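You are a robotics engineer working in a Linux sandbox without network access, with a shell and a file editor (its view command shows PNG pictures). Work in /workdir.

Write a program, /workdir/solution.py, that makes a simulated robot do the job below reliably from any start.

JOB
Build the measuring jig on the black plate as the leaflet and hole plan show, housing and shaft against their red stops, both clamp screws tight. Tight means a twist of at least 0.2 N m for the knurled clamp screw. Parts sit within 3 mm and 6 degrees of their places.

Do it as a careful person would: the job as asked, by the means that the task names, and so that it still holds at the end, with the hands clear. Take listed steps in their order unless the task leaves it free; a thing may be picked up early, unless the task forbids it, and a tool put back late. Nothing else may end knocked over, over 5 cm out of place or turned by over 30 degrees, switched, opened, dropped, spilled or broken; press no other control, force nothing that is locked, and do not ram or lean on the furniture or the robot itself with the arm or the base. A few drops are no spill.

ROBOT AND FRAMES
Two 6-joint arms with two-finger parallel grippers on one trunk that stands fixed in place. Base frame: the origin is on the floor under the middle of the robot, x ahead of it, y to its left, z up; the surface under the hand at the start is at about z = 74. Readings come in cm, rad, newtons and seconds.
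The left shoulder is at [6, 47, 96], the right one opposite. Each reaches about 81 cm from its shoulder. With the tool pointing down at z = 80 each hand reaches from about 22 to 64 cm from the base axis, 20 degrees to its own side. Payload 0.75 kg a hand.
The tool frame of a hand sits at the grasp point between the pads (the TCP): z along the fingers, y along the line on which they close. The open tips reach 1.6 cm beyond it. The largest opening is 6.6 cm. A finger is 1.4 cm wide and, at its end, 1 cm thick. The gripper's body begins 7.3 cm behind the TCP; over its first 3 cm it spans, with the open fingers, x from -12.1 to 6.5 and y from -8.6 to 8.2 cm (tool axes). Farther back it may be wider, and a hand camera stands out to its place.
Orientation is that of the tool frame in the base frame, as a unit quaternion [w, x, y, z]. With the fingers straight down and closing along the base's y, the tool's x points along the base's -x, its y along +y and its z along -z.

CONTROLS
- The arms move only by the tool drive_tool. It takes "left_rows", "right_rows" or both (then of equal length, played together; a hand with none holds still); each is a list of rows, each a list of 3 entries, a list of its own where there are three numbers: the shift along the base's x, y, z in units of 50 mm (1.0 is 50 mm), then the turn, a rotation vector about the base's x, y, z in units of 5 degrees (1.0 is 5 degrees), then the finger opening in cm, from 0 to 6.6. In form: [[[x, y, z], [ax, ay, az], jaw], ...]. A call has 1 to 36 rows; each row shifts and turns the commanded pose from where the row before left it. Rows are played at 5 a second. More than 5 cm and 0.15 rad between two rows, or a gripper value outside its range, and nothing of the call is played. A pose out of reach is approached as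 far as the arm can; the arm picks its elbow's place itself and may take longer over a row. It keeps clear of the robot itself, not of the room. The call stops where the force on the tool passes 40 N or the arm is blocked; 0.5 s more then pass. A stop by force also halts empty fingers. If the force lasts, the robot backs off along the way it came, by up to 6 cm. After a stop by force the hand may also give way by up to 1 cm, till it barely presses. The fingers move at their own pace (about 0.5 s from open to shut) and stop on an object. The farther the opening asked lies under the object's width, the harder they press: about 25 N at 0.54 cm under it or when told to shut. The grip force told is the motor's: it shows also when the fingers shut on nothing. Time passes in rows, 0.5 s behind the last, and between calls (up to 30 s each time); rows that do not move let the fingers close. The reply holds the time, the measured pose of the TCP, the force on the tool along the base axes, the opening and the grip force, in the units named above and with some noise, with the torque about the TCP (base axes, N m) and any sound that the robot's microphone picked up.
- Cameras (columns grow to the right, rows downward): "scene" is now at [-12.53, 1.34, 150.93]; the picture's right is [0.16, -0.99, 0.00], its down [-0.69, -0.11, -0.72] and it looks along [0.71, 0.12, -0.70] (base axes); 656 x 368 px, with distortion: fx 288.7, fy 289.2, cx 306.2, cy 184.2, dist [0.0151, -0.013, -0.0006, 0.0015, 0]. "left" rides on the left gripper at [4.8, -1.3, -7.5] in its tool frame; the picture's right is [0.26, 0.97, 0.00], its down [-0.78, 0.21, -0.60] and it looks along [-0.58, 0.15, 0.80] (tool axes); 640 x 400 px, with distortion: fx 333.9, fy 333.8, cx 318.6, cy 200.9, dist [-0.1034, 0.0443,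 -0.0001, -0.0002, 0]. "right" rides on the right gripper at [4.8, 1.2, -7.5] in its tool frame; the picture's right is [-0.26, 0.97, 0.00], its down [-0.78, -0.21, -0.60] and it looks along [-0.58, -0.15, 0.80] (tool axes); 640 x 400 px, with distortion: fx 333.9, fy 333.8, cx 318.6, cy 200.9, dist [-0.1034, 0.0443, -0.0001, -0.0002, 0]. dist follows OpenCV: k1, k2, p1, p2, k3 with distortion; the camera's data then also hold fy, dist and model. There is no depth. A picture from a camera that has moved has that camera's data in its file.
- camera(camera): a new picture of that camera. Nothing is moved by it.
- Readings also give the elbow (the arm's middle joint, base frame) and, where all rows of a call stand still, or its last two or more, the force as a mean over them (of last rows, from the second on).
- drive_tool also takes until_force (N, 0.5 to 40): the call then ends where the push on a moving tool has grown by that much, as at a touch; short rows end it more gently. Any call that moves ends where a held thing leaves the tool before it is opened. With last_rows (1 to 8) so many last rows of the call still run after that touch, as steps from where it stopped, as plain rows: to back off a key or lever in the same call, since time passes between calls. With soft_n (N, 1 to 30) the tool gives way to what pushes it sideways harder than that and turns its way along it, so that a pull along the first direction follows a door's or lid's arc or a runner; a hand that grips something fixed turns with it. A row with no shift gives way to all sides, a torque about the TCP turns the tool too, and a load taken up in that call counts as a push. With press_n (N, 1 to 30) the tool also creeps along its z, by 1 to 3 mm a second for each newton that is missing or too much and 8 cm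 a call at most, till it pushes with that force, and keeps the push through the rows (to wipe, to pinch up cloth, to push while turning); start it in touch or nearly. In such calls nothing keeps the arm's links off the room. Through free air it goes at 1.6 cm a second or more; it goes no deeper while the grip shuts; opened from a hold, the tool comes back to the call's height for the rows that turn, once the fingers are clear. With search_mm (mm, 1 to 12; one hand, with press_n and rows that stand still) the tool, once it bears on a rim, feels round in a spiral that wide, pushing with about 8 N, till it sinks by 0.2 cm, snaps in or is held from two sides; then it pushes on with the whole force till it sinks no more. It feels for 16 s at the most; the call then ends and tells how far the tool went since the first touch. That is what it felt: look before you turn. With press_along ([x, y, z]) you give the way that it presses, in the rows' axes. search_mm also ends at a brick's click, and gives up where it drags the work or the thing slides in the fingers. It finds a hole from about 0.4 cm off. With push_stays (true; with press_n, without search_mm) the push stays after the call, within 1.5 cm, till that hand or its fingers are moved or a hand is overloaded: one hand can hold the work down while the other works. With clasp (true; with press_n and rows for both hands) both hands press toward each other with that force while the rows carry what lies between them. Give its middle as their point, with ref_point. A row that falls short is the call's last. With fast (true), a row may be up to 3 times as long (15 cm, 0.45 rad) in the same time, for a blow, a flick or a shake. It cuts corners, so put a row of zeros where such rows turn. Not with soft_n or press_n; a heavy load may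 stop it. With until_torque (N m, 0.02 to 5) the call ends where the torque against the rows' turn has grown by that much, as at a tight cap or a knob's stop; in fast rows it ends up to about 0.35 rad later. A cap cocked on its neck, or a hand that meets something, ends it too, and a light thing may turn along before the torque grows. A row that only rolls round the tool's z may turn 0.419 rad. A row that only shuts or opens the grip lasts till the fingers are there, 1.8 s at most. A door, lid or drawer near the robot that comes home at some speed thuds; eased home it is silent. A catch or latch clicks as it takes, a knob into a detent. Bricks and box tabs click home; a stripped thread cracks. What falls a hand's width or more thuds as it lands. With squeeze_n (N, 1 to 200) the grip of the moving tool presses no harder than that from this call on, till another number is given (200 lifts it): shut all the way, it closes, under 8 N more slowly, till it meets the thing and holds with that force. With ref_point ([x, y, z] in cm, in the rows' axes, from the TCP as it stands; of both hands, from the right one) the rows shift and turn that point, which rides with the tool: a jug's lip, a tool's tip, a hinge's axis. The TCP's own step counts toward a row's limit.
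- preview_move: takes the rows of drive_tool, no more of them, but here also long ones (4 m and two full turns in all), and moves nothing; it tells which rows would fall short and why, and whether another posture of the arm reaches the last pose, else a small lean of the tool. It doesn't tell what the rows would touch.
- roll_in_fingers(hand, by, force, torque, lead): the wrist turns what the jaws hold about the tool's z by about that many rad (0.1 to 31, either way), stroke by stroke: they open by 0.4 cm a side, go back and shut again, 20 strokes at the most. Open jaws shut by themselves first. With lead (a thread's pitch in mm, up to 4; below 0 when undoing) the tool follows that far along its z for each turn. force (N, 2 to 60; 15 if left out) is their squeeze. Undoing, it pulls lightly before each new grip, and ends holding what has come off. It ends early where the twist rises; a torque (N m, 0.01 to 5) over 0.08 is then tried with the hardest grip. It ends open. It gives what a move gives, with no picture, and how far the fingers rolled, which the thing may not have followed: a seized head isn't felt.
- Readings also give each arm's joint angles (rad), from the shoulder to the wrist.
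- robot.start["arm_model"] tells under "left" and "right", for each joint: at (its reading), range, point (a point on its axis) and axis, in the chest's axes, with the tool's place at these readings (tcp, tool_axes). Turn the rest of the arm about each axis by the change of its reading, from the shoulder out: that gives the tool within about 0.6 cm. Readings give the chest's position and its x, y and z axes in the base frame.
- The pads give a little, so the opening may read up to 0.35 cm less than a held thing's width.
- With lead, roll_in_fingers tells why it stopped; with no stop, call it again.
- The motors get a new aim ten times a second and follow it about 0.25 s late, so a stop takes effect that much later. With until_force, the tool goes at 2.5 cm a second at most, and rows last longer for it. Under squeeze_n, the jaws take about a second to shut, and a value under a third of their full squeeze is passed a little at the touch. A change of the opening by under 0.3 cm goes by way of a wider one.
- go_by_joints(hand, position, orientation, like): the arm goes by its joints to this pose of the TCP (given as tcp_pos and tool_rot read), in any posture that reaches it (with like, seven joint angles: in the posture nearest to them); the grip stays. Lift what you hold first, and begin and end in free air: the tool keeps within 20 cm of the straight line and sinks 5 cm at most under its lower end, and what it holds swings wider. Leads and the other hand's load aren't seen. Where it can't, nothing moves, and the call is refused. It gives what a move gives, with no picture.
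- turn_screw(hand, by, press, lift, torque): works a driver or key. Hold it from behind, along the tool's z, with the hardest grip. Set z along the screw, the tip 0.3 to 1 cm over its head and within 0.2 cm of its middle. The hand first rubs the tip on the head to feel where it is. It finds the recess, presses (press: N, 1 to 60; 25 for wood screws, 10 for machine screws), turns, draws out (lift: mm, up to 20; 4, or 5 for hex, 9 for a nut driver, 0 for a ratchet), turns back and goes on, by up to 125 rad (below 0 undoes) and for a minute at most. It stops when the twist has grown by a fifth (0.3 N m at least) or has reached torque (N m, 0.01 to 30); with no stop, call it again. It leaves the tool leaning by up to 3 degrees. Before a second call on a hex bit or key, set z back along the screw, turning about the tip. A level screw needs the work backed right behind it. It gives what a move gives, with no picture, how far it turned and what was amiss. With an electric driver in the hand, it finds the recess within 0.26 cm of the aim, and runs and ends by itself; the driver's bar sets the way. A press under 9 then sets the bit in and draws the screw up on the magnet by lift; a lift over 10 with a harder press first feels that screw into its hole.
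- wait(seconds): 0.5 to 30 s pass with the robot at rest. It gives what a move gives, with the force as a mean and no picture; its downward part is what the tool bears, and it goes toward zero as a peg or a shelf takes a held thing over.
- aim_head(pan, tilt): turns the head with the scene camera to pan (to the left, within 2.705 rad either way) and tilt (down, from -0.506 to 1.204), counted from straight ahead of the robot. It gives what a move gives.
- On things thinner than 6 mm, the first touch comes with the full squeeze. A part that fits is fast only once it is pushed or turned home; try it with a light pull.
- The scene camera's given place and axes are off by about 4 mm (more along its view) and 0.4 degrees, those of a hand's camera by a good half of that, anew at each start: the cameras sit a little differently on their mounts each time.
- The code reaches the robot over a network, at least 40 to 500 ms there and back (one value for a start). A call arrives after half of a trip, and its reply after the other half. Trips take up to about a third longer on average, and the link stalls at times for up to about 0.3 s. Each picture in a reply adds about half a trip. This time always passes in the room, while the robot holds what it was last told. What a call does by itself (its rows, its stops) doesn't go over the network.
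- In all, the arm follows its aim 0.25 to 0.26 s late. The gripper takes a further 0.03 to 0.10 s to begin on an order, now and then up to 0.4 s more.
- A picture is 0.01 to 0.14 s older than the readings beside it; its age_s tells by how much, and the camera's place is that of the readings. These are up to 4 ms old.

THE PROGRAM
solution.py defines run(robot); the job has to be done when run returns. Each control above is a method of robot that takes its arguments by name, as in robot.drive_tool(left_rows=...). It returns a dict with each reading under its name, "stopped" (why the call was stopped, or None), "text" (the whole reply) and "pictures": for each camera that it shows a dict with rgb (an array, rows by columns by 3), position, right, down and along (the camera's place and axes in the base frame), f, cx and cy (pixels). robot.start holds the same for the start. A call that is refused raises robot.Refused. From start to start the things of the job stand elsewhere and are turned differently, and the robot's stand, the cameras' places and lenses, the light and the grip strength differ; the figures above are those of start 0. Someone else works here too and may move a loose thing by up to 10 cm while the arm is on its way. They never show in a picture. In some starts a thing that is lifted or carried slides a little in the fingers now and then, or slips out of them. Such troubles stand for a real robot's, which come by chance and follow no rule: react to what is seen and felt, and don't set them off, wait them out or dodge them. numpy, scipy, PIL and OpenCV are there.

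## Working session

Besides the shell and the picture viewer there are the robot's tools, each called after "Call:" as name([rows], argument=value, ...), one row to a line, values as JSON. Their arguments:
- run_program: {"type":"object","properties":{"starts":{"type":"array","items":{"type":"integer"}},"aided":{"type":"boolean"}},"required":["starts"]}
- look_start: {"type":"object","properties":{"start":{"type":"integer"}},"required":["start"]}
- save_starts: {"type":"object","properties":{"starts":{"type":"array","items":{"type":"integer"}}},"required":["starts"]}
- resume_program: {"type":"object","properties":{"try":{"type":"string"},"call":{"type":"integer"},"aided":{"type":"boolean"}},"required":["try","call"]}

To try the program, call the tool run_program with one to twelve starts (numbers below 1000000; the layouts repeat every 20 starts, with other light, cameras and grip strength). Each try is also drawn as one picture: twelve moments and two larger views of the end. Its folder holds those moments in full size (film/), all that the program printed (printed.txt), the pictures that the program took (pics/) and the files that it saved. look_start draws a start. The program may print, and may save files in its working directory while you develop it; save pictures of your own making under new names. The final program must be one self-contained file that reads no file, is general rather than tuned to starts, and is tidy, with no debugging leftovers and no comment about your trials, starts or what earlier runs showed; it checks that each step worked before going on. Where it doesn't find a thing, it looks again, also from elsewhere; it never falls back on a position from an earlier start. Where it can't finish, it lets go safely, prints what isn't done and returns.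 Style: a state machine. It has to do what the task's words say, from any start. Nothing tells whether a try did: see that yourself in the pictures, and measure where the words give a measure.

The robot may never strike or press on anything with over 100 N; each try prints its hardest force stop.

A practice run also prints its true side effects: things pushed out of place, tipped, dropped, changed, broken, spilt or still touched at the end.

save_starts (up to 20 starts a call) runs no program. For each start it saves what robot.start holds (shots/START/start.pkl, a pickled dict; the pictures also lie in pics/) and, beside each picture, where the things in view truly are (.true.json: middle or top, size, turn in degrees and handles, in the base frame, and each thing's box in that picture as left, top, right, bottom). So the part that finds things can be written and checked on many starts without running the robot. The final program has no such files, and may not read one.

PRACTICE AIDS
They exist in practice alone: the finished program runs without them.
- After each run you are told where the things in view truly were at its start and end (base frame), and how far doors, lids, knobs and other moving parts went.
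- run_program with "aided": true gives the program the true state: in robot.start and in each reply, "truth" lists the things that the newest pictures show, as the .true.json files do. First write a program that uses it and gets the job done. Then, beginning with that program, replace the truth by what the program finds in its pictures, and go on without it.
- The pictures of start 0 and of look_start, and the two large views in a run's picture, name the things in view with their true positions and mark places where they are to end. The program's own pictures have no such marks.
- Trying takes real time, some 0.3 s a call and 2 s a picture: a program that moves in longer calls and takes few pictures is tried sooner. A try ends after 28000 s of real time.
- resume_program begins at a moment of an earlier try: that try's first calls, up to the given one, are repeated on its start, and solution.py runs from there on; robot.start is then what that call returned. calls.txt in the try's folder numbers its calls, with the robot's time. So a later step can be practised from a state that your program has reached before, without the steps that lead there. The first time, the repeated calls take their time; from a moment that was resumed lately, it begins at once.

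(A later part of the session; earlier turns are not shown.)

```bash
cd /workdir; cat src/s50_cell.py
```

```text
# ---------------------------------------------------------------------------------------------
# The robot among the things: safe ways and good places to look from
# ---------------------------------------------------------------------------------------------

TABLE_HEIGHT = 74.0
SKY = 9.0
PARKED = np.array([0.0, -0.15, 2.1, 0.0, 1.19, 0.0])


def headings():
    """Orientations of the tool to look with, for an arm that reaches out along x."""
    angles = np.vstack([grid([0], [0], np.arange(0, 360, 40)),
                        grid([0, -50, 50, -100, 100], [22, 42], np.arange(0, 360, 40))]) * DEG
    return turn(Z, angles[:, 0]) @ turn(Y, -angles[:, 1]) @ FINGERS_DOWN @ turn(Z, angles[:, 2] + angles[:, 0])


HEADINGS = headings()


def within_limits(joints, margin=0.0):
    return ((joints >= JOINT_LOW + margin) & (joints <= JOINT_HIGH - margin)).all(-1)


def joint_path(arm, stations):
    """Readings from one station to the next, a row apart; slower toward the end."""
    path = []
    for start, end in zip(stations[:-1], stations[1:]):
        probe = arm.tool(np.linspace(start, end, 6))
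        steps = gap(probe[:-1], probe[1:])
        count = max(length(steps[:, :3]).sum() / 3.8, length(steps[:, 3:]).sum() / 0.125, np.abs(end - start).max() / 0.15)
        path += list(np.linspace(start, end, int(count) + 2)[1:])
    before = path[-2] if len(path) > 1 else stations[0]
    return np.array(path[:-1] + [0.3 * before + 0.7 * path[-1], path[-1]])


class Cell:
    """Only one arm is out at a time; the other is parked over its own side of the table."""

    def __init__(self, robot):
        self.robot = robot
        self.arms = [Arm(robot, side) for side in ('left', 'right')]
        for arm in self.arms:
            arm.base = shift(z=TABLE - TABLE_HEIGHT)
        self.calibration, self.working = None, None
        self.sheets, self.things, self.views = [], [], []
        self.mat, self.seen_mat, self.lost = None, PLATE.corners[:, :2], None

    def bodies(self, but=None):
        return bodies_of(thing for thing in self.things if thing is not but)

    def walls(self, arm):
        """What stands higher than the work."""
        base = self.arms[0].base
        bodies = [(SHEET, pose) for pose in self.sheets] + [(DECK, base)] + [(TURRET, base @ one.shoulder) for one in self.arms]
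        return bodies + [(PARKED_ARM, base @ one.shoulder) for one in self.arms if one is not arm]

    def outline(self, arm):
        """Points of the hand and of what it holds, and the room that they need."""
        points, needs = hand_points(arm.opening)
        if arm.held is None:
            return points, needs
        skin = apply(arm.grip, arm.held.shape.skin[::3])
        return np.vstack([points, skin]), np.r_[needs, np.full(len(skin), 0.1)]

    def rise(self, arm):
        """Lift the hand above the work: straight up, or else from the shoulder."""
        missing = SKY - apply(arm.tool(), self.outline(arm)[0])[:, Z].min()
        if missing > 1.0:
            path = arm.line(shift(z=missing) @ arm.tool(), 1.5)
            if not within_limits(path, -0.08).all():
                path = np.linspace(arm.joints, arm.joints - [0, missing / 40, 0, 0, 0, 0], len(path) + 1)[1:]
            arm.insist(arm.follow(path, learn=False) or not arm.reply['stopped'])

    def travel(self, arm, goal):
        """Go to these readings through the free air above the work."""
        if self.working not in (None, arm):
            self.park(self.working)
        self.working = arm
        self.rise(arm)
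        if not arm.aim_known:
            arm.find_aim()
        points, needs = self.outline(arm)
        ends = np.array([arm.joints, goal])
        raised, folded = ends - [0, 0.17, 0, 0, 0, 0], ends.copy()
        folded[:, 1:3] = PARKED[1:3] - [0.1, 0.2]
        ways = []
        for vias in ([], raised[:1], raised[1:], raised, folded[:1], folded[1:], folded):
            path = joint_path(arm, [ends[0], *vias, goal])
            room = clearance(arm.tool(np.vstack([ends[0], path])), points, needs + 1.5, self.walls(arm), SKY - 2.5)
            ways.append((min(room.min() - min(room[0], room[-1], 0) + 0.4, 0), -len(ways), path))
            if ways[-1][0] == 0:
                break
        shortfall, _, path = max(ways, key=lambda way: way[:2])
        if shortfall < -1.2:
            raise Setback('no free way for the %s arm' % arm.side)
        arm.insist(arm.follow(path))

    def park(self, arm):
        self.working = arm
        arm.trim = np.zeros(6)
        self.travel(arm, PARKED)
        self.working = None

    def draw_back(self):
        """From the start poses: fold each arm toward its own shoulder first, then swing it out."""
        for arm in self.arms:
            arm.find_aim()
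            arm.follow(joint_path(arm, [arm.joints, np.r_[arm.joints[0], PARKED[1:]] - [0, 0.05, 0.1, 0, 0, 0]]), learn=False)
        for arm in self.arms:
            self.park(arm)

    def head_view(self, base):
        picture = self.robot.camera(camera='scene')['pictures']['scene']
        return View(picture, base @ camera_pose(picture))

    def find_work(self):
        """Find the plate, the sheets and the mat with the head camera, make the plate the world, and
        calibrate both arms on it."""
        for pan, tilt in ((0, 0.8), (0.3, 0.72), (-0.3, 0.72), (0, 0.6), (0, 0.95)):
            self.robot.aim_head(pan=pan, tilt=tilt)
            view = self.head_view(np.eye(4))
            plate = find_plate(view, TABLE_HEIGHT)
            sheets = [] if plate is None else find_sheets(view, plate)
            if len(sheets) == 2:
                break
        else:
            raise Setback('the plate and its sheets do not show')
        self.calibration, self.views = Calibration(self.arms, inverse(plate)), []
        for arm in self.arms:
            self.sheets = [arm.base @ sheet for sheet in sheets]
            self.calibrate(arm)
        view.pose = arm.base @ view.pose
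        self.sheets, self.mat = [arm.base @ sheet for sheet in sheets], mat_outline(bare_mat([view]), self.seen_mat)

    def viewpoints(self, arm, targets, distance, margin=0.0):
        """Readings from which the hand's camera looks down at one of the targets from about that far."""
        away = targets - place(arm.foot(arm.base, arm.errors))
        tools = (turn(Z, np.arctan2(away[:, Y], away[:, X]))[:, None] @ HEADINGS).reshape(-1, 4, 4)
        cameras = tools @ arm.lens()
        along = cameras[:, :3, Z]
        tools[:, :3, 3] = np.repeat(targets, len(HEADINGS), 0) - distance * along - place(cameras)
        points, needs = (values[::4] for values in hand_points(FULL_OPENING))
        lowest = tools[:, Z, 3] + (tools[:, Z, :3] @ points.T).min(1)
        tools[:, :3, 3] += along * (np.maximum(SKY + margin - lowest, 0) / np.minimum(along[:, Z], -0.1))[:, None]
        joints = arm.joints_for(tools)
        good = within_limits(joints, 0.1) & (along[:, Z] < -0.55)
        good[good] = clearance(tools[good], points, needs + 2 + margin, self.walls(arm), TABLE - 5) > 0
        return joints[good]

    def sights(self, arm, tools, spots, opening=FULL_OPENING):
        """For each pose of the tool and each spot: how well the spot shows, and the direction to it."""
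        local = apply(inverse(tools), spots)
        camera = Camera(self.robot.start['pictures'][arm.side], arm.lens())
        seen = camera.inside(camera.pixels(local), 25)
        seen[seen] = ~hidden(finger_bodies(np.eye(4), opening), place(camera.pose), local[seen], 0.3)
        sight = spots - place(tools @ camera.pose)[:, None]
        return seen * np.minimum((22 / length(sight)) ** 2, 1.5) * ramp(-unit(sight)[..., Z], 0.35, 0.65), unit(sight)

    def look_from(self, arm, joints):
        self.travel(arm, joints)
        arm.set_jaw(FULL_OPENING, 1 if arm.opening > FULL_OPENING - 0.3 else 4)
        return HandView(arm)

    def sight_plate(self, view):
        """Add the view to the calibration if it shows the plate's rings."""
        settled = self.calibration.count(view.arm) >= 3
        guess = view.pose if settled else guess_from_lattice(view)
        found = None if guess is None else pose_from_rings(view, guess, PLAIN_HOLES, (1.0, 0.05), 8)
        if found is not None:
            self.calibration.add(view.arm, *found[:2])
            for one in self.views + [view]:
                one.update()

    def calibrate(self, arm, wanted=5):
        """Look at the plate from postures that differ as much as they can."""
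        taken = []
        while self.calibration.count(arm) < wanted:
            if len(taken) == 3 * wanted:
                raise Setback('the %s camera does not find the holes of the plate' % arm.side)
            rough = self.calibration.count(arm) < 2
            joints = self.viewpoints(arm, grid([-2, 2], [-4, 0, 4], [0]), 25 if rough else 20, 6 if rough else 1)
            quality = self.sights(arm, arm.tool(joints), PLAIN_HOLES)[0].sum(1)
            merit = np.minimum(quality / quality.max(), 1.0 if rough else 0.65) * 6 - 0.25 * length(joints - arm.joints)
            if taken:
                merit += np.minimum(length((joints[:, None] - taken) * [2, 2, 2, 1.5, 1.5, 0.7]).min(1), 2.0)
            taken.append(joints[merit.argmax()])
            view = self.look_from(arm, taken[-1])
            self.sight_plate(view)
            self.views.append(view)

    def plan_views(self, spots, count, interest=1.0, seen=1.0, arms=None, distance=27.0):
        """The (arm, readings) that add most to what the views so far, where `seen`, show of these spots."""
        targets = spots[np.unique((spots / 10).round(), axis=0, return_index=True)[1]] if len(spots) > 20 else spots.mean(0)[None]
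        targets = targets + RANDOM.normal(size=targets.shape) * [1, 1, 0]
        choices = [(arm, self.viewpoints(arm, targets, distance)) for arm in arms or self.arms]
        choices = [(arm, joints[::len(joints) // 500 + 1]) for arm, joints in choices if len(joints)]
        if not choices:
            raise Setback('there is no place to look from')
        weights, ways = map(np.concatenate, zip(*[self.sights(arm, arm.tool(joints), spots) for arm, joints in choices]))
        choices = [(arm, one) for arm, joints in choices for one in joints]
        ease = np.array([(1.0 if self.working in (None, arm) else 0.8) / (1 + 0.03 * np.abs(one[3:] - PARKED[3:]).sum())
                         for arm, one in choices])
        known = np.tile(0.08 * np.eye(3), (len(spots), 1, 1))

        def learn(weight, way):
            known[:] += weight[:, None, None] * (np.eye(3) - way[:, :, None] * way[:, None, :])

        for view in self.views:
            weight, way = self.sights(view.arm, view.tool[None], spots)
            learn(weight[0] * seen, way[0])
        chosen = []
        for _ in range(count):
            doubt = np.linalg.inv(known)
            gains = np.log1p(weights * (np.trace(doubt, 0, 1, 2) - np.einsum('csi,sij,csj->cs', ways, doubt, ways, optimize=True)))
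            best = ((gains * interest).sum(1) * ease).argmax()
            learn(weights[best], ways[best])
            chosen.append(choices[best])
        return sorted(chosen, key=lambda choice: (choice[0] is not self.working, choice[0].side, abs(choice[1][0])))

    def open_mat(self, step):
        """Points over the mat, a little beyond its seen edges, that lie before the sheets and in reach."""
        spots = grid(np.arange(-40, 50, step), np.arange(-80, 80, step), [TABLE + 1])
        good = within(self.mat, spots, -1)
        good &= np.min([length(spots - place(arm.base @ arm.shoulder)) for arm in self.arms], 0) < 78
        for sheet in self.sheets:
            local = apply(inverse(sheet), spots)
            good &= (local[:, X] < -1) | ((np.abs(local[:, Y]) > 22) & (local[:, X] < 4))
        return spots[good]

    def glance(self, spots):
        """How much each spot calls for a closer look, judged by the head camera."""
        if self.working:
            self.park(self.working)
        view = self.head_view(self.arms[0].base)
        clues = Clues(view, self.mat, self.walls(None), 1.0)
        for shape, pose in self.bodies():
            clues.explain(shape, pose, 'grey')
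        around = (spots[:, None] + grid(*[np.linspace(-2, 2, 9)] * 2, [0])).reshape(-1, 3)
        weight, bare = clues.weigh(around, 'mat')[0], seen_as(view, table_cover(view))(around)
        clear = weight * (hidden(self.bodies(), place(view.pose), around, 1.0) == 0) > 0
        strange = ((bare < 0.5) * clear).reshape(len(spots), -1).sum(1)
        return 0.02 + 0.25 * (1 - clear.reshape(len(spots), -1).mean(1)) + np.interp(strange, [0, 4, 50, 81], [0, 1, 1, 0.3])

    def forget(self, thing):
        """The thing has to be found anew; most likely it is near where it was."""
        self.things.remove(thing)
        self.lost = thing

    def lacking(self, kinds):
        return [kind for kind in kinds if sum(thing.kind is kind for thing in self.things) < kind.count]

    def search(self, kinds, near=None, rounds=6):
        """Look until all things of these kinds are known: first around a place, if one is given, then
        everywhere, and again from other sides where something shows that isn't recognised."""
        doubts = []
        for attempt in range(rounds):
            spots, centre, reach = self.open_mat(3.5), np.zeros(2), np.array([45.0, 75.0])
            if near is not None and attempt < 2:
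                spots, centre, reach = spots[length(spots[:, :2] - near[:2]) < 13], near[:2], 18.0
                interest, count = 1 / (1 + (length(spots[:, :2] - centre) / 7) ** 2), 2
            else:
                interest, count = self.glance(spots), 3 if self.things else 10
            doubtful = np.any([length(spots[:, :2] - doubt) < 3 for doubt in doubts[:3]] + [np.zeros(len(spots), bool)], 0)
            plan = self.plan_views(spots, count, interest + 2 * doubtful, 1 - 0.8 * doubtful, distance=24 if doubts else 27)
            self.views += [self.look_from(arm, joints) for arm, joints in plan]
            if not self.things:
                bare = bare_mat(self.views)
                self.sheets = [settle_sheet(sheet, bare) for sheet in self.sheets]
            self.seen_mat = mat_outline(bare_mat(self.views), self.seen_mat)
            clues = [Clues(view, self.seen_mat, self.walls(view.arm)) for view in self.views]
            found, doubts = find_things(clues, self.things, centre, reach)
            self.things += found
            LOG('search', attempt, len(self.views), [kind.name for kind in self.lacking(kinds)], np.array(doubts[:4]).round().tolist())
            if not self.lacking(kinds):
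                return
        raise Setback('not found: ' + ', '.join(kind.name for kind in self.lacking(kinds)))
```

```bash
cd /workdir; cat src/s55_plan.py
```

```text
# ---------------------------------------------------------------------------------------------
# Planning: which arm takes a thing how, and where it is set down on the way if need be
# ---------------------------------------------------------------------------------------------

STEEPEST_LEAN, STEEPEST_JAWS = 62 * DEG, 35 * DEG
STOPOVER_COST, UNCHECKED_COST, HIDDEN_TIP_COST = 5.0, 1.0, 10.0
ARC_STEP = 7.5 * DEG
MOST_SWEEPS = 10
JOINT_ROOM = np.array([0.07, 0.015, 0.07, 0.07, 0.07, 0.07])

Move = collections.namedtuple('Move', 'cost thing arm tool hold width seat stance')
Sweep = collections.namedtuple('Sweep', 'cost thing arm start end after')


def backed_off(tools, distance):
    """Poses on the way in and out: midway between straight up and back along the fingers."""
    return moved(tools, distance * unit(UP - tools[..., :3, Z]))


def wrists(arm, tools):
    """Where the wrist is for these poses, counted from the shoulder."""
    return place(tools) - HAND * tools[:, :3, Z] - place(arm.foot(arm.base, arm.errors))


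def strain(arm, tools):
    """How awkward these poses are for the arm; infinite where it cannot take them and rise from them."""
    costs, wrist = np.full(len(tools), np.inf), wrists(arm, tools)
    index = np.nonzero((length(wrist) < 59.5) & (length(wrist + 9.5 * UP) < 59.9) & (length(wrist[:, :2]) > 14)
                       & (-tools[:, Z, Z] > np.cos(STEEPEST_LEAN)) & (np.abs(tools[:, Z, Y]) < np.sin(STEEPEST_JAWS)))[0]
    joints = arm.joints_for(tools[index])
    _, _, bend, roll, pitch, spin = joints.T
    costs[index] = np.where(within_limits(joints, JOINT_ROOM), 0, np.inf) + (
        (np.arccos(np.clip(-tools[index, Z, Z], -1, 1)) / 0.7) ** 2 + 8 * tools[index, Z, Y] ** 2 + 0.3 * roll ** 2
        + 1.5 * ramp(-bend, -0.85, -0.4) + ramp(-pitch, -0.65, -0.3) + ramp(pitch, 1.85, 2.05) + ramp(np.abs(spin), 2.6, 2.9))
    return costs


def bodies_of(things):
    return [(PLATE, UPRIGHT)] + [(thing.shape, thing.pose) for thing in things]


def distance_to(bodies, points):
    return np.min([shape.distance(apply(inverse(pose), points)) for shape, pose in bodies] + [np.full(len(points), np.inf)], 0)


class Planner:
    """Plans for one thing among the others, which are those of the cell unless they are given."""

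    def __init__(self, cell, thing, others=None):
        self.cell, self.thing, self.kind = cell, thing, thing.kind
        self.others = [other for other in (cell.things if others is None else others) if other is not thing]
        self.obstacles = bodies_of(self.others) + cell.walls(None)[:-2]
        self.loose = [(other.shape, other.pose) for other in self.others if other.seat is None and other.kind.loose]
        self.open_holes = PLAIN_HOLES[heights(bodies_of(self.others), PLAIN_HOLES[:, :2]) < 0.1]

    def around(self, pose, reach):
        return [body for body in self.obstacles if distance_to([body], place(pose)[None])[0] < reach]

    def room(self, pose, tools, openings):
        """How much room the hand has at these poses, and on its ways in and out, with the thing in that pose."""
        around, room = self.around(pose, 28), np.full(len(tools), 0.4)
        for opening in np.unique(openings):
            points, needs = hand_points(opening)
            for way, itself in [(tools, 0), (backed_off(tools, 1.5), 1), (backed_off(tools, 3.2), 1),
                                (backed_off(tools, 5), 1), (moved(tools, 2 * UP), 0), (moved(tools, 4.5 * UP), 0)]:
                index = np.nonzero((openings == opening) & (room > 0))[0]
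                if len(index):
                    room[index] = np.minimum(room[index], clearance(
                        way[index], points, needs, around + [(self.kind.shape, pose)] * itself, enough=0.4))
        return room

    def crowding(self, pose, tools, openings):
        room = self.room(pose, tools, openings)
        return np.where(room > 0, 1.5 * (1 - room / 0.4) ** 2, np.inf)

    def blindness(self, arm, pose, tools):
        """A cost for seeing few of the plate's rings from just above these poses."""
        if not len(tools) or length(PLAIN_HOLES[:, :2] - place(pose)[:2]).min() > 3:
            return 0.0
        return 1.2 * np.exp(-self.cell.sights(arm, moved(tools, 3 * UP), self.open_holes, 2.0)[0].sum(1) / 4)

    def tools(self, pose, holds):
        """The tool's poses for each hold and each of the thing's stances in this pose."""
        return self.kind.levelled(pose) @ self.kind.stances @ holds[:, None]

    def costs(self, pose, exact=True, holds=None, widths=None):
        """For each arm and hold: the least cost of having the thing in this pose, and the tool's pose then."""
        holds, widths = (self.kind.holds, self.kind.widths) if holds is None else (holds, widths)
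        tools = self.tools(pose, holds)
        flat = tools.reshape(-1, 4, 4)
        costs = np.array([strain(arm, flat) for arm in self.cell.arms])
        if exact:
            index = np.nonzero(np.isfinite(costs).any(0))[0]
            costs[:, index] += self.crowding(pose, flat[index], np.repeat(widths + JAW_ROOM, tools.shape[1])[index])
            for arm, own in zip(self.cell.arms, costs):
                own[np.isfinite(own)] += self.blindness(arm, pose, flat[np.isfinite(own)])
        else:
            costs += UNCHECKED_COST
        costs = costs.reshape((-1,) + tools.shape[:2]) + self.kind.stance_costs
        return costs.min(2), tools[np.arange(len(holds)), costs.argmin(2)]

    def stance(self, arm, hold, width, seat):
        """The pose in which this arm can best put the thing into the seat with this hold, or None."""
        costs, tools = (values[self.cell.arms.index(arm), 0] for values in self.costs(seat.pose, True, hold[None], np.array([width])))
        return tools @ inverse(hold) if np.isfinite(costs) else None

    def grasp_cost(self, pose):
        """About the least cost of taking the thing from this pose."""
        kind = self.kind
        for some in np.split(np.argsort((self.costs(pose, False)[0] + kind.hold_costs).min(0)), [6, 30]):
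            cost = (self.costs(pose, True, kind.holds[some], kind.widths[some])[0] + kind.hold_costs[some]).min(initial=np.inf)
            if np.isfinite(cost):
                break
        return cost

    def seat_costs(self, seat, exact):
        blocked = exact and distance_to(self.loose, apply(seat.pose, self.kind.shape.skin)).min() < 0.5
        costs = self.costs(seat.pose, exact)[0] + (np.inf if blocked else 0.0)
        if self.kind is SCREWS and seat.depth:
            eyes = place(self.kind.holds @ self.cell.arms[0].lens()) - place(seat.tip)
            costs += HIDDEN_TIP_COST * (length(eyes[:, :2]) < 0.28 * eyes[:, Z])
        return costs

    def buried(self):
        """Whether another thing lies on this one."""
        return any(distance_to([(self.kind.shape, self.thing.pose)], apply(shift(z=-0.4) @ other.pose, other.shape.skin)).min() < -0.15
                   for other in self.others if other.seat is None and other.kind.loose and other.middle()[Z] > self.thing.middle()[Z] + 0.2)

    def free_spots(self, count):
        """Places on the mat with room for the thing: some between the arms, some near it."""
        spots = self.cell.open_mat(1.0)
        spots = spots[within(self.cell.seen_mat, spots, 5.5) & ((spots[:, X] < 0) | (np.abs(spots[:, Y]) > 30))]
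        room = np.minimum(distance_to(self.obstacles, spots), self.kind.shape.radius + 4)
        spots, room = spots[room > 4.5], room[room > 4.5]
        reaches = np.array([length(spots - place(arm.base @ arm.shoulder)) for arm in self.cell.arms])
        prices = np.array([reaches.max(0), length(spots - self.thing.middle()) + 2 * np.abs(reaches.min(0) - 46)]) - 1.5 * room
        chosen = []
        for k in range(min(count, len(spots))):
            chosen.append(spots[prices[k % 2].argmin()])
            prices += 100 * (length(spots - chosen[-1]) < 7)
        return np.reshape(chosen, (-1, 3)) * [1, 1, 0] + TABLE * UP

    def on_mat(self, lies):
        """Seats at free places on the mat, with the thing lying in one of these ways."""
        shape, seats = self.kind.shape, []
        for spot, lie in itertools.product(self.free_spots(6), lies):
            lying = pose_from(lie[:3, :3], np.zeros(3)) @ shift(*-shape.centre)
            for pose in shift(*spot) @ ROUND[::24 if self.kind.round and abs(lie[Z, Z]) == 1 else 2] @ shift(z=-apply(lying, shape.corners)[:, Z].min()) @ lying:
                skin = apply(pose, shape.skin[::4])
                if distance_to(self.obstacles, skin).min() > 1.2 and within(self.cell.seen_mat, skin, 1.0).all():
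                    seats.append(Seat(self.kind, pose, 'the mat', shape.centre))
        return seats

    def stopovers(self):
        """Seats in which the thing can wait: in spare holes of the plate, or lying on the mat."""
        kind, seats = self.kind, []
        if kind.spigot and kind is not SCREWS:
            taken = bodies_of(self.others)[1:] + [(seat.kind.shape, seat.pose) for seat in FULL_JIG]
            seats += [in_hole(kind, name, yaw) for name, hole in HOLES.items() for yaw in range(0, 1 if kind.round else 180, 30)
                      if distance_to(taken, hole + np.arange(0.5, 5)[:, None] * UP).min() > 1.55]
        seats += self.on_mat([lie for lie in kind.lies if lie[Z, Z] < 0.5] if kind.spigot else kind.lies[:1])
        return [seat for seat in seats if length(seat.miss(self.thing.pose) * np.repeat([1, 5], 3)) > 1.5]

    def way_out(self, arm, width, seats):
        """For a thing in the hand: the easiest of these seats that it can be put in, and its pose there."""
        hold, own = inverse(arm.grip), self.cell.arms.index(arm)
        costs = [self.costs(seat.pose, False, hold[None], np.array([width]))[0][own, 0] for seat in seats]
        for k in np.argsort(costs)[:np.isfinite(costs).sum()]:
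            stance = self.stance(arm, hold, width, seats[k])
            if stance is not None:
                return seats[k], stance

    def first_move(self, goal, direct=True):
        """The first move on the best route to the goal, or None. Unless the route is to be direct, the
        thing will wait at its first stopover, and it does not matter what is in the way of the goal now."""
        kind = self.kind
        start, tools = self.costs(self.thing.pose)
        start = start + kind.hold_costs
        seats, table, exact = [goal], [self.seat_costs(goal, direct)], {0}
        if not np.isfinite(start).any() or not np.isfinite(table[0]).any() or self.buried():
            return None
        if not direct or (start + table[0]).min() > STOPOVER_COST + 2:
            seats += self.stopovers()
            table += [self.seat_costs(seat, False) for seat in seats[1:]]
        table = np.array(table)
        while len(exact) < 40:
            onward = [np.r_[0, np.full(len(seats) - 1, np.inf)]]
            for _ in range(3):
                carried = (table + onward[-1][:, None, None]).min(0)
                onward.append(np.r_[0, STOPOVER_COST + (table[1:] + kind.hold_costs + carried).min((1, 2), initial=np.inf)])
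            totals = start + table + onward.pop()[:, None, None]
            totals[0] += 0 if direct else np.inf
            first, arm, hold = np.unravel_index(totals.argmin(), totals.shape)
            if not np.isfinite(totals.min()):
                return None
            route = [first]
            while route[-1] != 0:
                route.append((table[route[-1]] + kind.hold_costs + table + onward.pop()[:, None, None]).min((1, 2)).argmin())
            if exact.issuperset(route):
                tool, arm, hold, width = tools[arm, hold], self.cell.arms[arm], kind.holds[hold], kind.widths[hold]
                return Move(totals.min(), self.thing, arm, tool, hold, width, seats[first], self.stance(arm, hold, width, seats[first]))
            for k in set(route) - exact:
                table[k] = self.seat_costs(seats[k], True)
            exact.update(route)

    def arc(self):
        """The arm and the holds, one after the other, for the best clockwise stroke round a standing screw's head."""
        angles, arcs = -np.arange(0, 2 * np.pi - 0.01, ARC_STEP), []
        holds = [hold for hold, _, _ in grips(0, 1.5, 2.6, 0, [0], STEEP, slice(1))]
        pose = shift(*HOLES[self.thing.seat.name]) @ shift(z=SCREW_SEATED)
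        for arm, hold in itertools.product(self.cell.arms, holds):
            tools = pose @ turn(Z, angles) @ hold
            costs = strain(arm, tools)
            good = np.isfinite(costs)
            costs[good] += self.crowding(pose, tools[good], np.full(good.sum(), 2.6 + JAW_ROOM))
            joints = arm.joints_for(tools)
            for first, count in itertools.product(range(len(angles)), range(4, 22)):
                index = (first + np.arange(count)) % len(angles)
                if np.abs(np.diff(joints[index], axis=0)).max() < 0.3:
                    arcs.append((costs[index].mean() + 70 / count, arm, turn(Z, angles[index]) @ hold))
        cost, *arc = min(arcs, key=lambda arc: arc[0], default=[np.inf])
        if not np.isfinite(cost):
            raise Setback('no hand can turn the screw at ' + self.thing.seat.name)
        return arc

    def pushes(self):
        """Ways to push the thing with a fingertip: where, which way, how far, and its pose then. Where it
        is tall it topples; else it slides with even friction under it, and sticks to the finger."""
        shape, pose, middle = self.kind.shape, self.thing.pose, self.thing.middle()
        skin = apply(pose, shape.skin) - middle
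        axis = np.linalg.svd((skin - skin.mean(0)) * [1, 1, 0], full_matrices=False)[2][0]
        gyration, bottom = np.mean(length(skin[:, :2]) ** 2), skin[:, Z].min()
        for way in turn(Z, np.arange(0, 360, 22.5) * DEG)[:, :3, :3] @ axis:
            side = np.cross(UP, way)
            along, across = skin @ way, skin @ side
            if np.ptp(skin[:, Z]) > 1.5 * np.ptp(along):
                fallen = nudged(shift(*middle - bottom * way), np.r_[0, 0, 0, np.pi / 2 * side]) @ shift(*-middle) @ pose
                fallen = moved(fallen, (middle[Z] + bottom - apply(fallen, shape.corners)[:, Z].min()) * UP)
                if self.fits(fallen, 0.3):
                    yield middle + along.min() * way, way, 2.0, fallen
                continue
            for share in (0.12, 0.3, 0.5, 0.7, 0.88):
                spot, angle = skin[(along + 3 * np.abs(across - across.min() - share * np.ptp(across))).argmin()], 0.0
                here, ahead, aside = shape.distance(apply(inverse(pose), middle + spot - 0.3 * way + 0.1 * np.array([0 * way, way, side])))
                for distance in np.arange(0.5, 6.6, 0.5) if here - ahead > 0.6 * abs(aside - here) else ():
                    angle += 0.5 * np.cross(turn(Z, angle)[:3, :3] @ spot, way)[Z] / (gyration + spot[:2] @ spot[:2])
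                    after = shift(*(middle + spot + distance * way)) @ turn(Z, angle) @ shift(*-middle - spot) @ pose
                    if abs(angle) > 1.1 or not self.fits(after, -0.1 if distance < 2 else 0.3):
                        break
                    if distance in (2.0, 3.5, 5.0, 6.5):
                        yield middle + spot, way, distance, after

    def fits(self, pose, room):
        """Whether the thing, pushed to this pose, is on the mat and that far from what is around it."""
        skin = apply(moved(pose, 0.5 * UP), self.kind.shape.skin[::3])
        return (distance_to(self.around(pose, 12), skin).min() > room and within(self.cell.mat, skin, 1.0).all()
                and distance_to(self.loose, skin).min() > 4 * room)

    def shortfall(self, pose):
        """By about how many cm the best hold on the thing in this pose lacks reach and room."""
        tools = self.tools(pose, self.kind.holds)
        openings, tools = np.repeat(self.kind.widths + JAW_ROOM, tools.shape[1]), tools.reshape(-1, 4, 4)
        index = np.nonzero((tools[:, Z, Z] < -0.65) & (np.abs(tools[:, Z, Y]) < 0.5))[0]
        lacks = np.maximum(np.min([length(wrists(arm, tools[index])) for arm in self.cell.arms], 0) - 58, 0)
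        some = np.nonzero(lacks < lacks.min(initial=99) + 4)[0]
        some = RANDOM.permutation(some)[:50]
        return (lacks[some] + 2.5 * (0.4 - self.room(pose, tools[index[some]], openings[index[some]]))).min(initial=99)

    def stroke(self, arm, spot, way, distance):
        """The easiest (cost, start, end) of the shut fingers for such a push, made more or less near their ends."""
        points, needs = hand_points(0.0)
        away = spot - place(arm.base @ arm.shoulder)
        heading, lean, spin, beyond = grid([-40, -20, 0, 20, 40], np.arange(0, 52, 5), [0, 45, -45, 90, -90, 160, -160], [0.4, 1.1, 1.8]).T
        levels = apply(self.thing.pose, self.kind.shape.corners)[:, Z]
        floor = max(levels.min(), TABLE) + 0.25
        tools = (shift(*spot[:2], np.clip(spot[Z], floor + 0.3, (floor + levels.max()) / 2))
                 @ turn(Z, np.arctan2(away[Y], away[X]) + heading * DEG) @ turn(Y, -lean * DEG) @ FINGERS_DOWN
                 @ turn(Z, spin * DEG) @ shift(*-PAD) @ shift(z=beyond - 0.8))
        starts = moved(tools, np.maximum(floor - apply(tools, FINGER_POINTS)[..., Z].min(1), 0)[:, None] * UP)
        costs = strain(arm, moved(starts, -way)) + strain(arm, moved(starts, distance * way)) + 2 * np.abs(beyond - 1)
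        starts, costs = starts[np.isfinite(costs)], costs[np.isfinite(costs)]
        touching = np.arange(len(starts))
        while len(touching):
            starts[touching] = moved(starts[touching], -0.3 * way)
            touching = touching[clearance(starts[touching], points[::2], 0.45, [(self.kind.shape, self.thing.pose)], 2 * TABLE) < 0]
        for share, lift in ((0, 0), (1, 0), (0.5, 0), (0, 3), (1, 3)):
            tools = moved(starts, share * (distance + 0.6) * way + lift * UP)
            good = clearance(tools, points, needs, self.around(self.thing.pose, 34)) > 0
            good[good] = clearance(tools[good], points, needs + 0.5, self.loose, 2 * TABLE) > 0
            starts, costs = starts[good], costs[good]
        return min(zip(costs, starts, moved(starts, (distance + 0.6) * way)), key=first, default=None)

    def sweep(self):
        """A push with the fingertips that brings a thing that cannot be taken nearer to that, or None."""
        if self.thing.sweeps >= MOST_SWEEPS:
            return None
        sweeps = []
        ranked = [(self.shortfall(after) + 0.1 * distance + RANDOM.uniform(0, 0.4 * self.thing.sweeps), spot, way, distance, after)
                  for spot, way, distance, after in self.pushes()]
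        for lack, *push, after in sorted(ranked, key=first):
            for arm in self.cell.arms:
                stroke = self.stroke(arm, *push)
                if stroke:
                    sweeps.append(Sweep(2 * lack + 0.2 * stroke[0] + 0.5 * min(self.grasp_cost(after), 10), self.thing, arm, *stroke[1:], after))
            if len(sweeps) >= 8:
                break
        return min(sweeps, key=first, default=None)
```

```bash
cd /workdir; cat src/s60_work.py
```

```text
# ---------------------------------------------------------------------------------------------
# Hand work, with a look before and after each step
# ---------------------------------------------------------------------------------------------

SURE = 0.6
WIDE_REACHES = (0.6, 0.45, 0.3, 0.2, 0.12, 0.07, 0.05)
TIGHT = 0.2
SEEKS = [(0.12, 0, WAG), (0.22, 0, WAG), (0.12, -0.15, 1.4 * WAG), (0.3, 0, 1.4 * WAG), (0.12, 0.15, 1.8 * WAG),
         (0.22, -0.15, 1.8 * WAG), (0.03, 0, 1.8 * WAG)]
MOST_SHOVES = 5


def squared(shape, pose):
    """The pose leaned about the shape's middle till its most upright axis is plumb."""
    axis = pose[:3, np.abs(pose[Z, :3]).argmax()]
    return nudged(pose @ shift(*shape.centre), np.r_[0, 0, 0, np.cross(axis * np.sign(axis[Z]), UP)]) @ shift(*-shape.centre)


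class Worker:
    """Carries out moves. `width` is how wide the thing in the hand is between the fingers."""

    def __init__(self, cell):
        self.cell, self.width = cell, 0.0

    def approach(self, arm, tool, opening):
        """Bring the hand down to this pose from the free air above it."""
        arm.trim = np.zeros(6)
        lowest = apply(tool, self.cell.outline(arm)[0])[:, Z].min()
        self.cell.travel(arm, arm.joints_for(moved(tool, max(SKY - 0.5 - lowest, 0) * UP)))
        if opening != arm.jaw:
            arm.set_jaw(opening)
        arm.slide(tool, 1.5)

    def trimmed(self, view):
        """The view; where it shows the plate's rings, they set it and its arm right."""
        arm = view.arm
        if arm.held:
            arm.held.pose = view.tool @ arm.grip
        holes = PLAIN_HOLES[~hidden(self.cell.bodies(), place(view.pose), PLAIN_HOLES)]
        found = pose_from_rings(view, view.pose, holes, (0.12, 0.003), 2)
        if found is not None:
            foot = inverse(arm.foot(arm.base, arm.errors))
            LOG('   trim', found[2], gap(view.pose, found[0]) * [10, 10, 10, 57, 57, 57])
            arm.trim = arm.trim + backward(foot @ found[0] @ inverse(arm.lens())) - backward(foot @ view.tool)
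            view.update()
        else:
            LOG('   no rings', len(holes))
        return view

    def locate(self, thing, views, reaches=WIDE_REACHES):
        """Set the thing's pose to what the views show, plumb unless it clearly leans. A thing that is
        not there is forgotten."""
        kind, shape, pose, bodies = thing.kind, thing.shape, thing.pose, self.cell.bodies(thing)

        def attempt(start, lean):
            found, support, extent = fit(shape, start, views, (0.5, 0.5, 0.12, lean, lean, 0.15), bodies, reaches)
            return support * extent / (extent + 0.7) + 0.04 * (lean < 0.01), kind.levelled(found)

        starts = [kind.levelled(pose)]
        if len(views) == 2 and (abs(pose[Z, Z]) < 0.5 or kind is STRAPS):
            starts.append(shift(*thing.middle()) @ turn(Z, np.pi) @ shift(*-thing.middle()) @ starts[0])
        for jumps in (np.zeros((1, 3)), 0.8 * grid([-1, 1], [-1, 1], [0])):
            fits = [attempt(moved(start, jump), 0.05) for start in starts for jump in jumps]
            fits += [attempt(squared(shape, start), 0.003) for start in (starts[0], max(fits, key=first)[1])
                     if np.abs(start[Z, :3]).max() > np.cos(0.1)]
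            merit, found = max(fits, key=first)
            LOG('   locate', ['%.2f' % one[0] for one in fits], gap(pose, kind.nearest_twin(found, pose)) * [10, 10, 10, 57, 57, 57], place(found))
            if merit > SURE:
                thing.pose = kind.nearest_twin(found, pose)
                return
        self.cell.forget(thing)
        raise Setback('the %s is not where it was' % kind.name)

    def take(self, move):
        """Close in on the thing, looking at it on the way, and grip it."""
        thing, arm, self.width = move.thing, move.arm, move.width
        planned = thing.kind.nearest_twin(thing.pose, move.tool @ inverse(move.hold))
        thing.pose, hold, views = planned, inverse(planned) @ move.tool, []
        self.approach(arm, backed_off(move.tool, 5), min(move.width + JAW_ROOM, FULL_OPENING))
        for distance in (2.2, 0.35):
            views.append(HandView(arm))
            self.locate(thing, views)
            if (np.abs(gap(move.tool, thing.pose @ hold)) > np.repeat([0.7, 0.14], 3)).any():
                raise Setback('the %s has shifted' % thing.kind.name)
            arm.slide(backed_off(thing.pose @ hold, distance), 0.8)
        arm.settle(shift(*PAD), thing.pose @ hold @ shift(*PAD), across=0.1)
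        self.locate(thing, views + [HandView(arm)], WIDE_REACHES[3:])
        pad = move.hold @ shift(*PAD)
        off = gap(shift(*PAD), inverse(arm.tool()) @ thing.pose @ pad) * [1, 0, 1, 0, 1, 0]
        arm.set_jaw(0.0, 5)
        LOG('   grip', off * [10, 10, 10, 57, 57, 57], arm.opening, move.width)
        arm.held, arm.grip = thing, nudged(shift(*PAD), off) @ inverse(pad)
        self.feel(arm)

    def lift(self, arm):
        """Draw what the hand has gripped out of any hole that it stands in."""
        arm.load, start = arm.held.kind.mass, arm.tool() @ arm.grip
        arm.hoist(arm.grip, moved(start, (arm.held.kind.spigot + 0.6) * UP))
        self.feel(arm)

    def holds(self, arm):
        """Whether the fingers have a proper hold. A thing that has slipped out of them, or that they
        have gripped badly and not lifted, is given up and forgotten."""
        if -0.5 < arm.opening - self.width < 0.35:
            return True
        if arm.opening < self.width or not arm.load:
            arm.held.pose = arm.tool() @ arm.grip
            self.cell.forget(arm.held)
            self.open(arm)
        return False

    def feel(self, arm):
        name = arm.held.kind.name
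        if not self.holds(arm):
            raise Setback('the fingers have no proper hold of the %s' % name)

    def open(self, arm):
        arm.held, arm.load = None, 0.0
        arm.set_jaw(min(self.width + JAW_ROOM, FULL_OPENING), 4)

    def check_grip(self, arm, spread=1.0):
        """See how the hand lies to the plate, and how the thing lies in the hand."""
        self.feel(arm)
        shape, view = arm.held.shape, self.trimmed(HandView(arm))
        own = [View(view.picture, arm.lens(), finger_bodies(np.eye(4), arm.opening), 0.003)]
        pivot, down = apply(inverse(arm.grip), PAD[None])[0], -view.tool[Z, :3] * [1, 0, 1]
        best = fit(shape, arm.grip, own, spread * np.array([0.07, 0.12, 0.07, 0.015, 0.025, 0.015]), pivot=pivot)
        initial = best
        if best[1] < 0.75:
            starts = [shift(*PAD + slid * down) @ turn(Y, angle) @ shift(*-PAD) @ arm.grip
                      for slid in (0, 0.35, 0.7) for angle in (0, -0.15, 0.15, -0.35, 0.35)]
            other = max((fit(shape, start, own, (0.25, 0.08, 0.25, 0.015, 0.12, 0.015), pivot=pivot) for start in starts),
                        key=lambda one: one[1] * one[2] / (one[2] + 0.5))
            best = other if other[1] > best[1] + 0.1 else best
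        LOG('   in hand %.2f %.2f %.1f' % (initial[1], best[1], best[2]), gap(arm.grip @ shift(*pivot), best[0] @ shift(*pivot)) * [10, 10, 10, 57, 57, 57], arm.opening)
        if best[1] > 0.45:
            arm.grip = best[0]
        arm.held.pose = view.tool @ arm.grip
        return view

    def strap_offset(self, seat, view):
        """For a screw's seat: how far the hole in its strap lies from the thread."""
        strap = next(thing for thing in self.cell.things if thing.kind is STRAPS and thing.seat and thing.seat.name == seat.name)
        pose, support, extent = self.in_seat(strap, strap.seat, [view])
        LOG('   strap %.2f %.1f' % (support, extent), strap.seat.miss(pose) * [10, 10, 10, 57, 57, 57])
        if extent > 4:
            if support < 0.45 or length(strap.seat.miss(pose)[:3]) > 0.4:
                raise Setback('the strap at %s has shifted' % seat.name)
            strap.pose = pose
        return strap.seat.miss(strap.pose)[:3] * [1, 1, 0]

    def insert(self, arm, seat, stance, view):
        """Feel the thing's tip into its hole, or its hole on to the pin. A screw is left just above its thread."""
        target, screw = stance @ seat.tip, seat.kind is SCREWS
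        for pattern in SEEKS:
            point = arm.grip @ seat.tip
            mouth = moved(target, seat.depth * UP + (self.strap_offset(seat, view) if screw else 0))
            if arm.seek(point, mouth, *pattern):
                height = arm.press(point, target, WAG / 2, 0.4 if screw else -0.6)
                LOG('   pressed %.2f' % height, gap(target, arm.tool() @ point) * [10, 10, 10, 57, 57, 57])
                if height < 0.4:
                    return arm.settle(point, moved(target, 0.15 * UP), 0.07, 0.15, 5) if screw else arm.relax()
            else:
                LOG('   missed')
            arm.hoist(point, moved(mouth, 0.4 * UP))
            view = self.check_grip(arm, 0.6)
        raise Setback('the %s does not go in at %s' % (seat.kind.name, seat.name))

    def lay(self, arm, seat, stance):
        """Set the thing down, a little short of its stops if it has any."""
        if seat.push.any():
            arm.slide(moved(stance, 0.7 * UP - 0.45 * seat.push) @ inverse(arm.grip))
            self.check_grip(arm, 0.5)
        height = arm.press(arm.grip @ seat.tip, moved(stance @ seat.tip, -0.2 * seat.push))
        LOG('   laid %.2f' % height, gap(stance, arm.tool() @ arm.grip) * [10, 10, 10, 57, 57, 57])
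        arm.relax()

    def push_home(self, arm, seat):
        """Slide the gripped thing against the stops of its seat. Arm and pads give, so the camera tells how
        far it has got; while it sticks, the aim runs ahead."""
        lead, before = np.zeros(6), np.zeros(6)
        for _ in range(14):
            view = self.trimmed(HandView(arm))
            pose, support, _ = self.in_seat(arm.held, seat, [view])
            if support > SURE:
                arm.grip = inverse(view.tool) @ pose
            pose = view.tool @ arm.grip
            LOG('   pushed %.2f' % support, seat.gaps(pose) * 10, lead * [10, 10, 10, 57, 57, 57])
            if (np.abs(seat.gaps(pose) + STOP_LEAN) < 0.06).all():
                break
            miss = (seat.miss(pose) - np.r_[STOP_LEAN * seat.push, 0, 0, 0]) * np.r_[seat.push, 0, 0, len(seat.stops) > 1]
            sticks = (miss * before > 0) & (np.abs(miss) > 0.7 * np.abs(before))
            lead, before = np.where(sticks, lead - 0.6 * miss, 0.5 * lead * (miss * before > 0)), miss
            arm.edge(arm.grip, nudged(pose, np.clip(lead, -0.3, 0.3) - 0.8 * miss), False, False)

    def put(self, arm, seat, stance):
        thing, planned = arm.held, arm.grip
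        above = moved(stance, (seat.depth + seat.hover) * UP - 0.45 * seat.push)
        self.approach(arm, above @ inverse(arm.grip), 0.0)
        view = self.check_grip(arm)
        if (np.abs(gap(planned, arm.grip)) > np.repeat([0.5, 0.12], 3)).any():
            stance = Planner(self.cell, thing).stance(arm, inverse(arm.grip), self.width, seat)
            if stance is None:
                raise Setback('the %s has slid too far in the fingers' % thing.kind.name)
            return self.put(arm, seat, stance)
        if seat.depth:
            self.insert(arm, seat, stance, view)
        else:
            self.lay(arm, seat, stance)
        if len(seat.stops):
            self.push_home(arm, seat)
        self.release(arm, seat)

    def shove(self, move):
        """Bring a thing that lies nearly right against its stops, without lifting it."""
        move.thing.shoves += 1
        self.take(move)
        self.push_home(move.arm, move.seat)
        self.release(move.arm, move.seat)

    def release(self, arm, seat):
        """Let go, and note where the thing has come to be and whether that is its place in the jig."""
        thing = arm.held
        thing.pose = arm.tool() @ arm.grip
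        self.open(arm)
        arm.slide(backed_off(arm.tool(), 4.5), 0.8)
        views = [self.trimmed(HandView(arm))]
        if seat in JIG:
            pose, support, extent = self.in_seat(thing, seat, views)
            LOG('   confirm %.2f %.1f' % (support, extent), seat.miss(pose) * [10, 10, 10, 57, 57, 57], seat.gaps(pose) * 10)
            if support > SURE and seat.takes(pose, 0.2 * (thing.kind is SCREWS or thing.shoves >= MOST_SHOVES)):
                thing.pose, thing.seat, thing.mishaps, thing.twists = pose, seat, 0, []
                return
        self.locate(thing, views)
        if seat in JIG:
            raise Setback('the %s is not well seated at %s' % (thing.kind.name, seat.name))

    def in_seat(self, thing, seat, views):
        """Fit a thing that should be in this seat, free to move the way that the seat lets it."""
        start = thing.kind.nearest_twin(seat.pose, thing.pose)
        if thing.kind is SCREWS:
            spread = (0.2, 0.2, 0.06, 0.03, 0.03, 0.1)
        elif thing.kind.spigot:
            spread = (0.03, 0.03, 0.03, 0.05, 0.05, 0.1) if thing.seat else (0.03, 0.03, 0.3, 0.02, 0.02, 0.1)
        else:
            start, spread = moved(start, gap(start, thing.pose)[:3] * [1, 1, 0]), (0.3, 0.3, 0.03, 0.01, 0.01, 0.1)
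        return fit(thing.shape, start, views, spread, self.cell.bodies(thing))

    def inspect(self):
        """Look over the jig from several sides. Returns the things that are out of place, and the views."""
        cell, wrong = self.cell, []
        things = [thing for thing in cell.things if thing.seat and thing.kind is not SCREWS]
        cell.views = []
        plan = cell.plan_views(np.array([thing.middle() for thing in things]), 3, distance=21)
        views = [self.trimmed(cell.look_from(arm, joints)) for arm, joints in plan]
        for thing in things:
            covered = heights(cell.bodies(thing), place(thing.pose)[None, :2])[0] > thing.middle()[Z]
            pose, support, extent = self.in_seat(thing, thing.seat, views)
            LOG('   inspect', thing.kind.name, thing.seat.name, covered, '%.2f %.1f' % (support, extent), thing.seat.miss(pose) * [10, 10, 10, 57, 57, 57], thing.seat.gaps(pose) * 10)
            if extent > 5 and not (covered and thing.kind.spigot):
                thing.pose = pose if support > 0.45 else thing.pose
                if support < 0.45 or not thing.seat.takes(pose, 0.04):
                    wrong.append(thing)
        return wrong, views

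    def let_go(self, arm):
        """Put down what the hand holds, wherever it can."""
        self.cell.rise(arm)
        planner = Planner(self.cell, arm.held)
        found = planner.way_out(arm, self.width, planner.on_mat(arm.held.kind.lies)) or planner.way_out(
            arm, self.width, planner.on_mat([arm.tool() @ arm.grip]))
        if found is None:
            raise Setback('there is no room to put the %s down' % arm.held.kind.name)
        self.put(arm, *found)

    def sweep(self, move):
        arm, thing = move.arm, move.thing
        self.approach(arm, moved(move.start, 3 * UP), 0.0)
        arm.slide(moved(move.start, 0.4 * UP))
        arm.settle(shift(*PAD), move.start @ shift(*PAD), 0.15)
        thing.pose = moved(thing.pose, (place(move.end) - place(move.start)) / 2)
        self.cell.forget(thing)
        arm.slide(move.end, 0.4, learn=False)
        arm.slide(moved(move.end, 0.5 * unit(place(move.start) - place(move.end)) + 0.5 * UP))

    def drop(self, arm):
        """As a last resort: lower what the hand holds on to whatever is under it, and let go."""
        skin = apply(arm.tool() @ arm.grip, arm.held.shape.skin)
        arm.slide(moved(arm.tool(), -(skin[:, Z] - heights(self.cell.bodies(arm.held), skin[:, :2])).min() * UP), learn=False)
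        self.open(arm)

    def sight_screw(self, arm, screw):
        """See how far down the screw has gone."""
        view, start = self.trimmed(HandView(arm)), shift(*HOLES[screw.seat.name]) @ shift(z=screw.pose[Z, 3])
        pose, support, _ = fit(SCREW, start, [view], (0.05, 0.05, 0.15, 0.02, 0.02, 0.01), self.cell.bodies(screw))
        LOG('   screw %.2f' % support, place(pose), 'expected %.2f' % screw.pose[Z, 3], np.arccos(pose[2, 2]) / DEG)
        if support < 0.45:
            self.cell.forget(screw)
            raise Setback('the screw is no longer in its hole')
        screw.pose = moved(start, gap(start, pose)[Z] * UP)

    def stroke(self, arm, screw, holds):
        """Grip the screw's head, turn it through these holds and go back open. Returns the twist at the end."""
        pad, axis = shift(*PAD), shift(*HOLES[screw.seat.name])
        levels = screw.pose[Z, 3] - THREAD_PITCH * ARC_STEP * np.arange(len(holds)) / (2 * np.pi)
        tools = axis @ shift(z=np.maximum(levels, SCREW_SEATED)) @ holds
        arm.settle(pad, tools[0] @ pad, 0.1, 0.2, 4)
        arm.set_jaw(0.0, 5)
        gripped = arm.opening
        played = arm.follow(arm.joints_for(moved(tools, -0.1 * UP)), learn=False)
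        twist = arm.tool()[:3, Z] @ arm.reply[arm.side + '_moment'] / arm.tool()[Z, Z]
        LOG('   stroke', gripped, arm.opening, 'twist %.2f' % twist, arm.reply[arm.side + '_moment'], arm.reply[arm.side + '_ft_force'], gap(tools[-1] @ pad, arm.tool() @ pad) * [10, 10, 10, 57, 57, 57])
        screw.pose = axis @ shift(z=max(levels[-1], SCREW_SEATED))
        arm.relax()
        arm.set_jaw(self.width + JAW_ROOM, 3)
        if not played:
            raise Setback('the stroke round the screw was cut short')
        arm.insist(arm.follow(arm.joints_for(moved(screw.pose @ holds[::-1], 0.1 * UP))))
        return twist

    def tighten(self, screw):
        """Turn the screw stroke by stroke till it is down and has resisted three strokes with enough twist."""
        arm, holds = Planner(self.cell, screw).arc()
        self.width, twists = SCREWS.widths[0], screw.twists
        turns = (len(holds) - 1) * ARC_STEP / (2 * np.pi)
        LOG('  arc', arm.side, turns * 360, np.arccos(min(1, -holds[0, 2, 2])) / DEG, holds[0, 2, 0])
        self.approach(arm, backed_off(shift(*place(screw.pose)) @ holds[0], 2), self.width + JAW_ROOM)
        for count in range(int(11 / turns) - len(twists)):
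            beyond = np.array(twists[-3:]) - np.clip(np.median(twists[:8] or [0]), -0.05, 0.1)
            firm = len(twists) > 8 and beyond.mean() > TIGHT and beyond.min() > 0.75 * TIGHT
            if count % 3 == 0 or firm:
                self.sight_screw(arm, screw)
                if firm and screw.pose[Z, 3] < SCREW_SEATED + 0.22:
                    screw.tight = True
                    return arm.slide(backed_off(arm.tool(), 4), 0.8)
                if len(twists) * turns > 2.4 and screw.pose[Z, 3] > SCREW_STANDING - 0.12:
                    screw.seat = None
                    raise Setback('the thread does not take the screw')
                arm.slide(screw.pose @ holds[0])
            twists.append(self.stroke(arm, screw, holds))
        raise Setback('the screw does not tighten')
```

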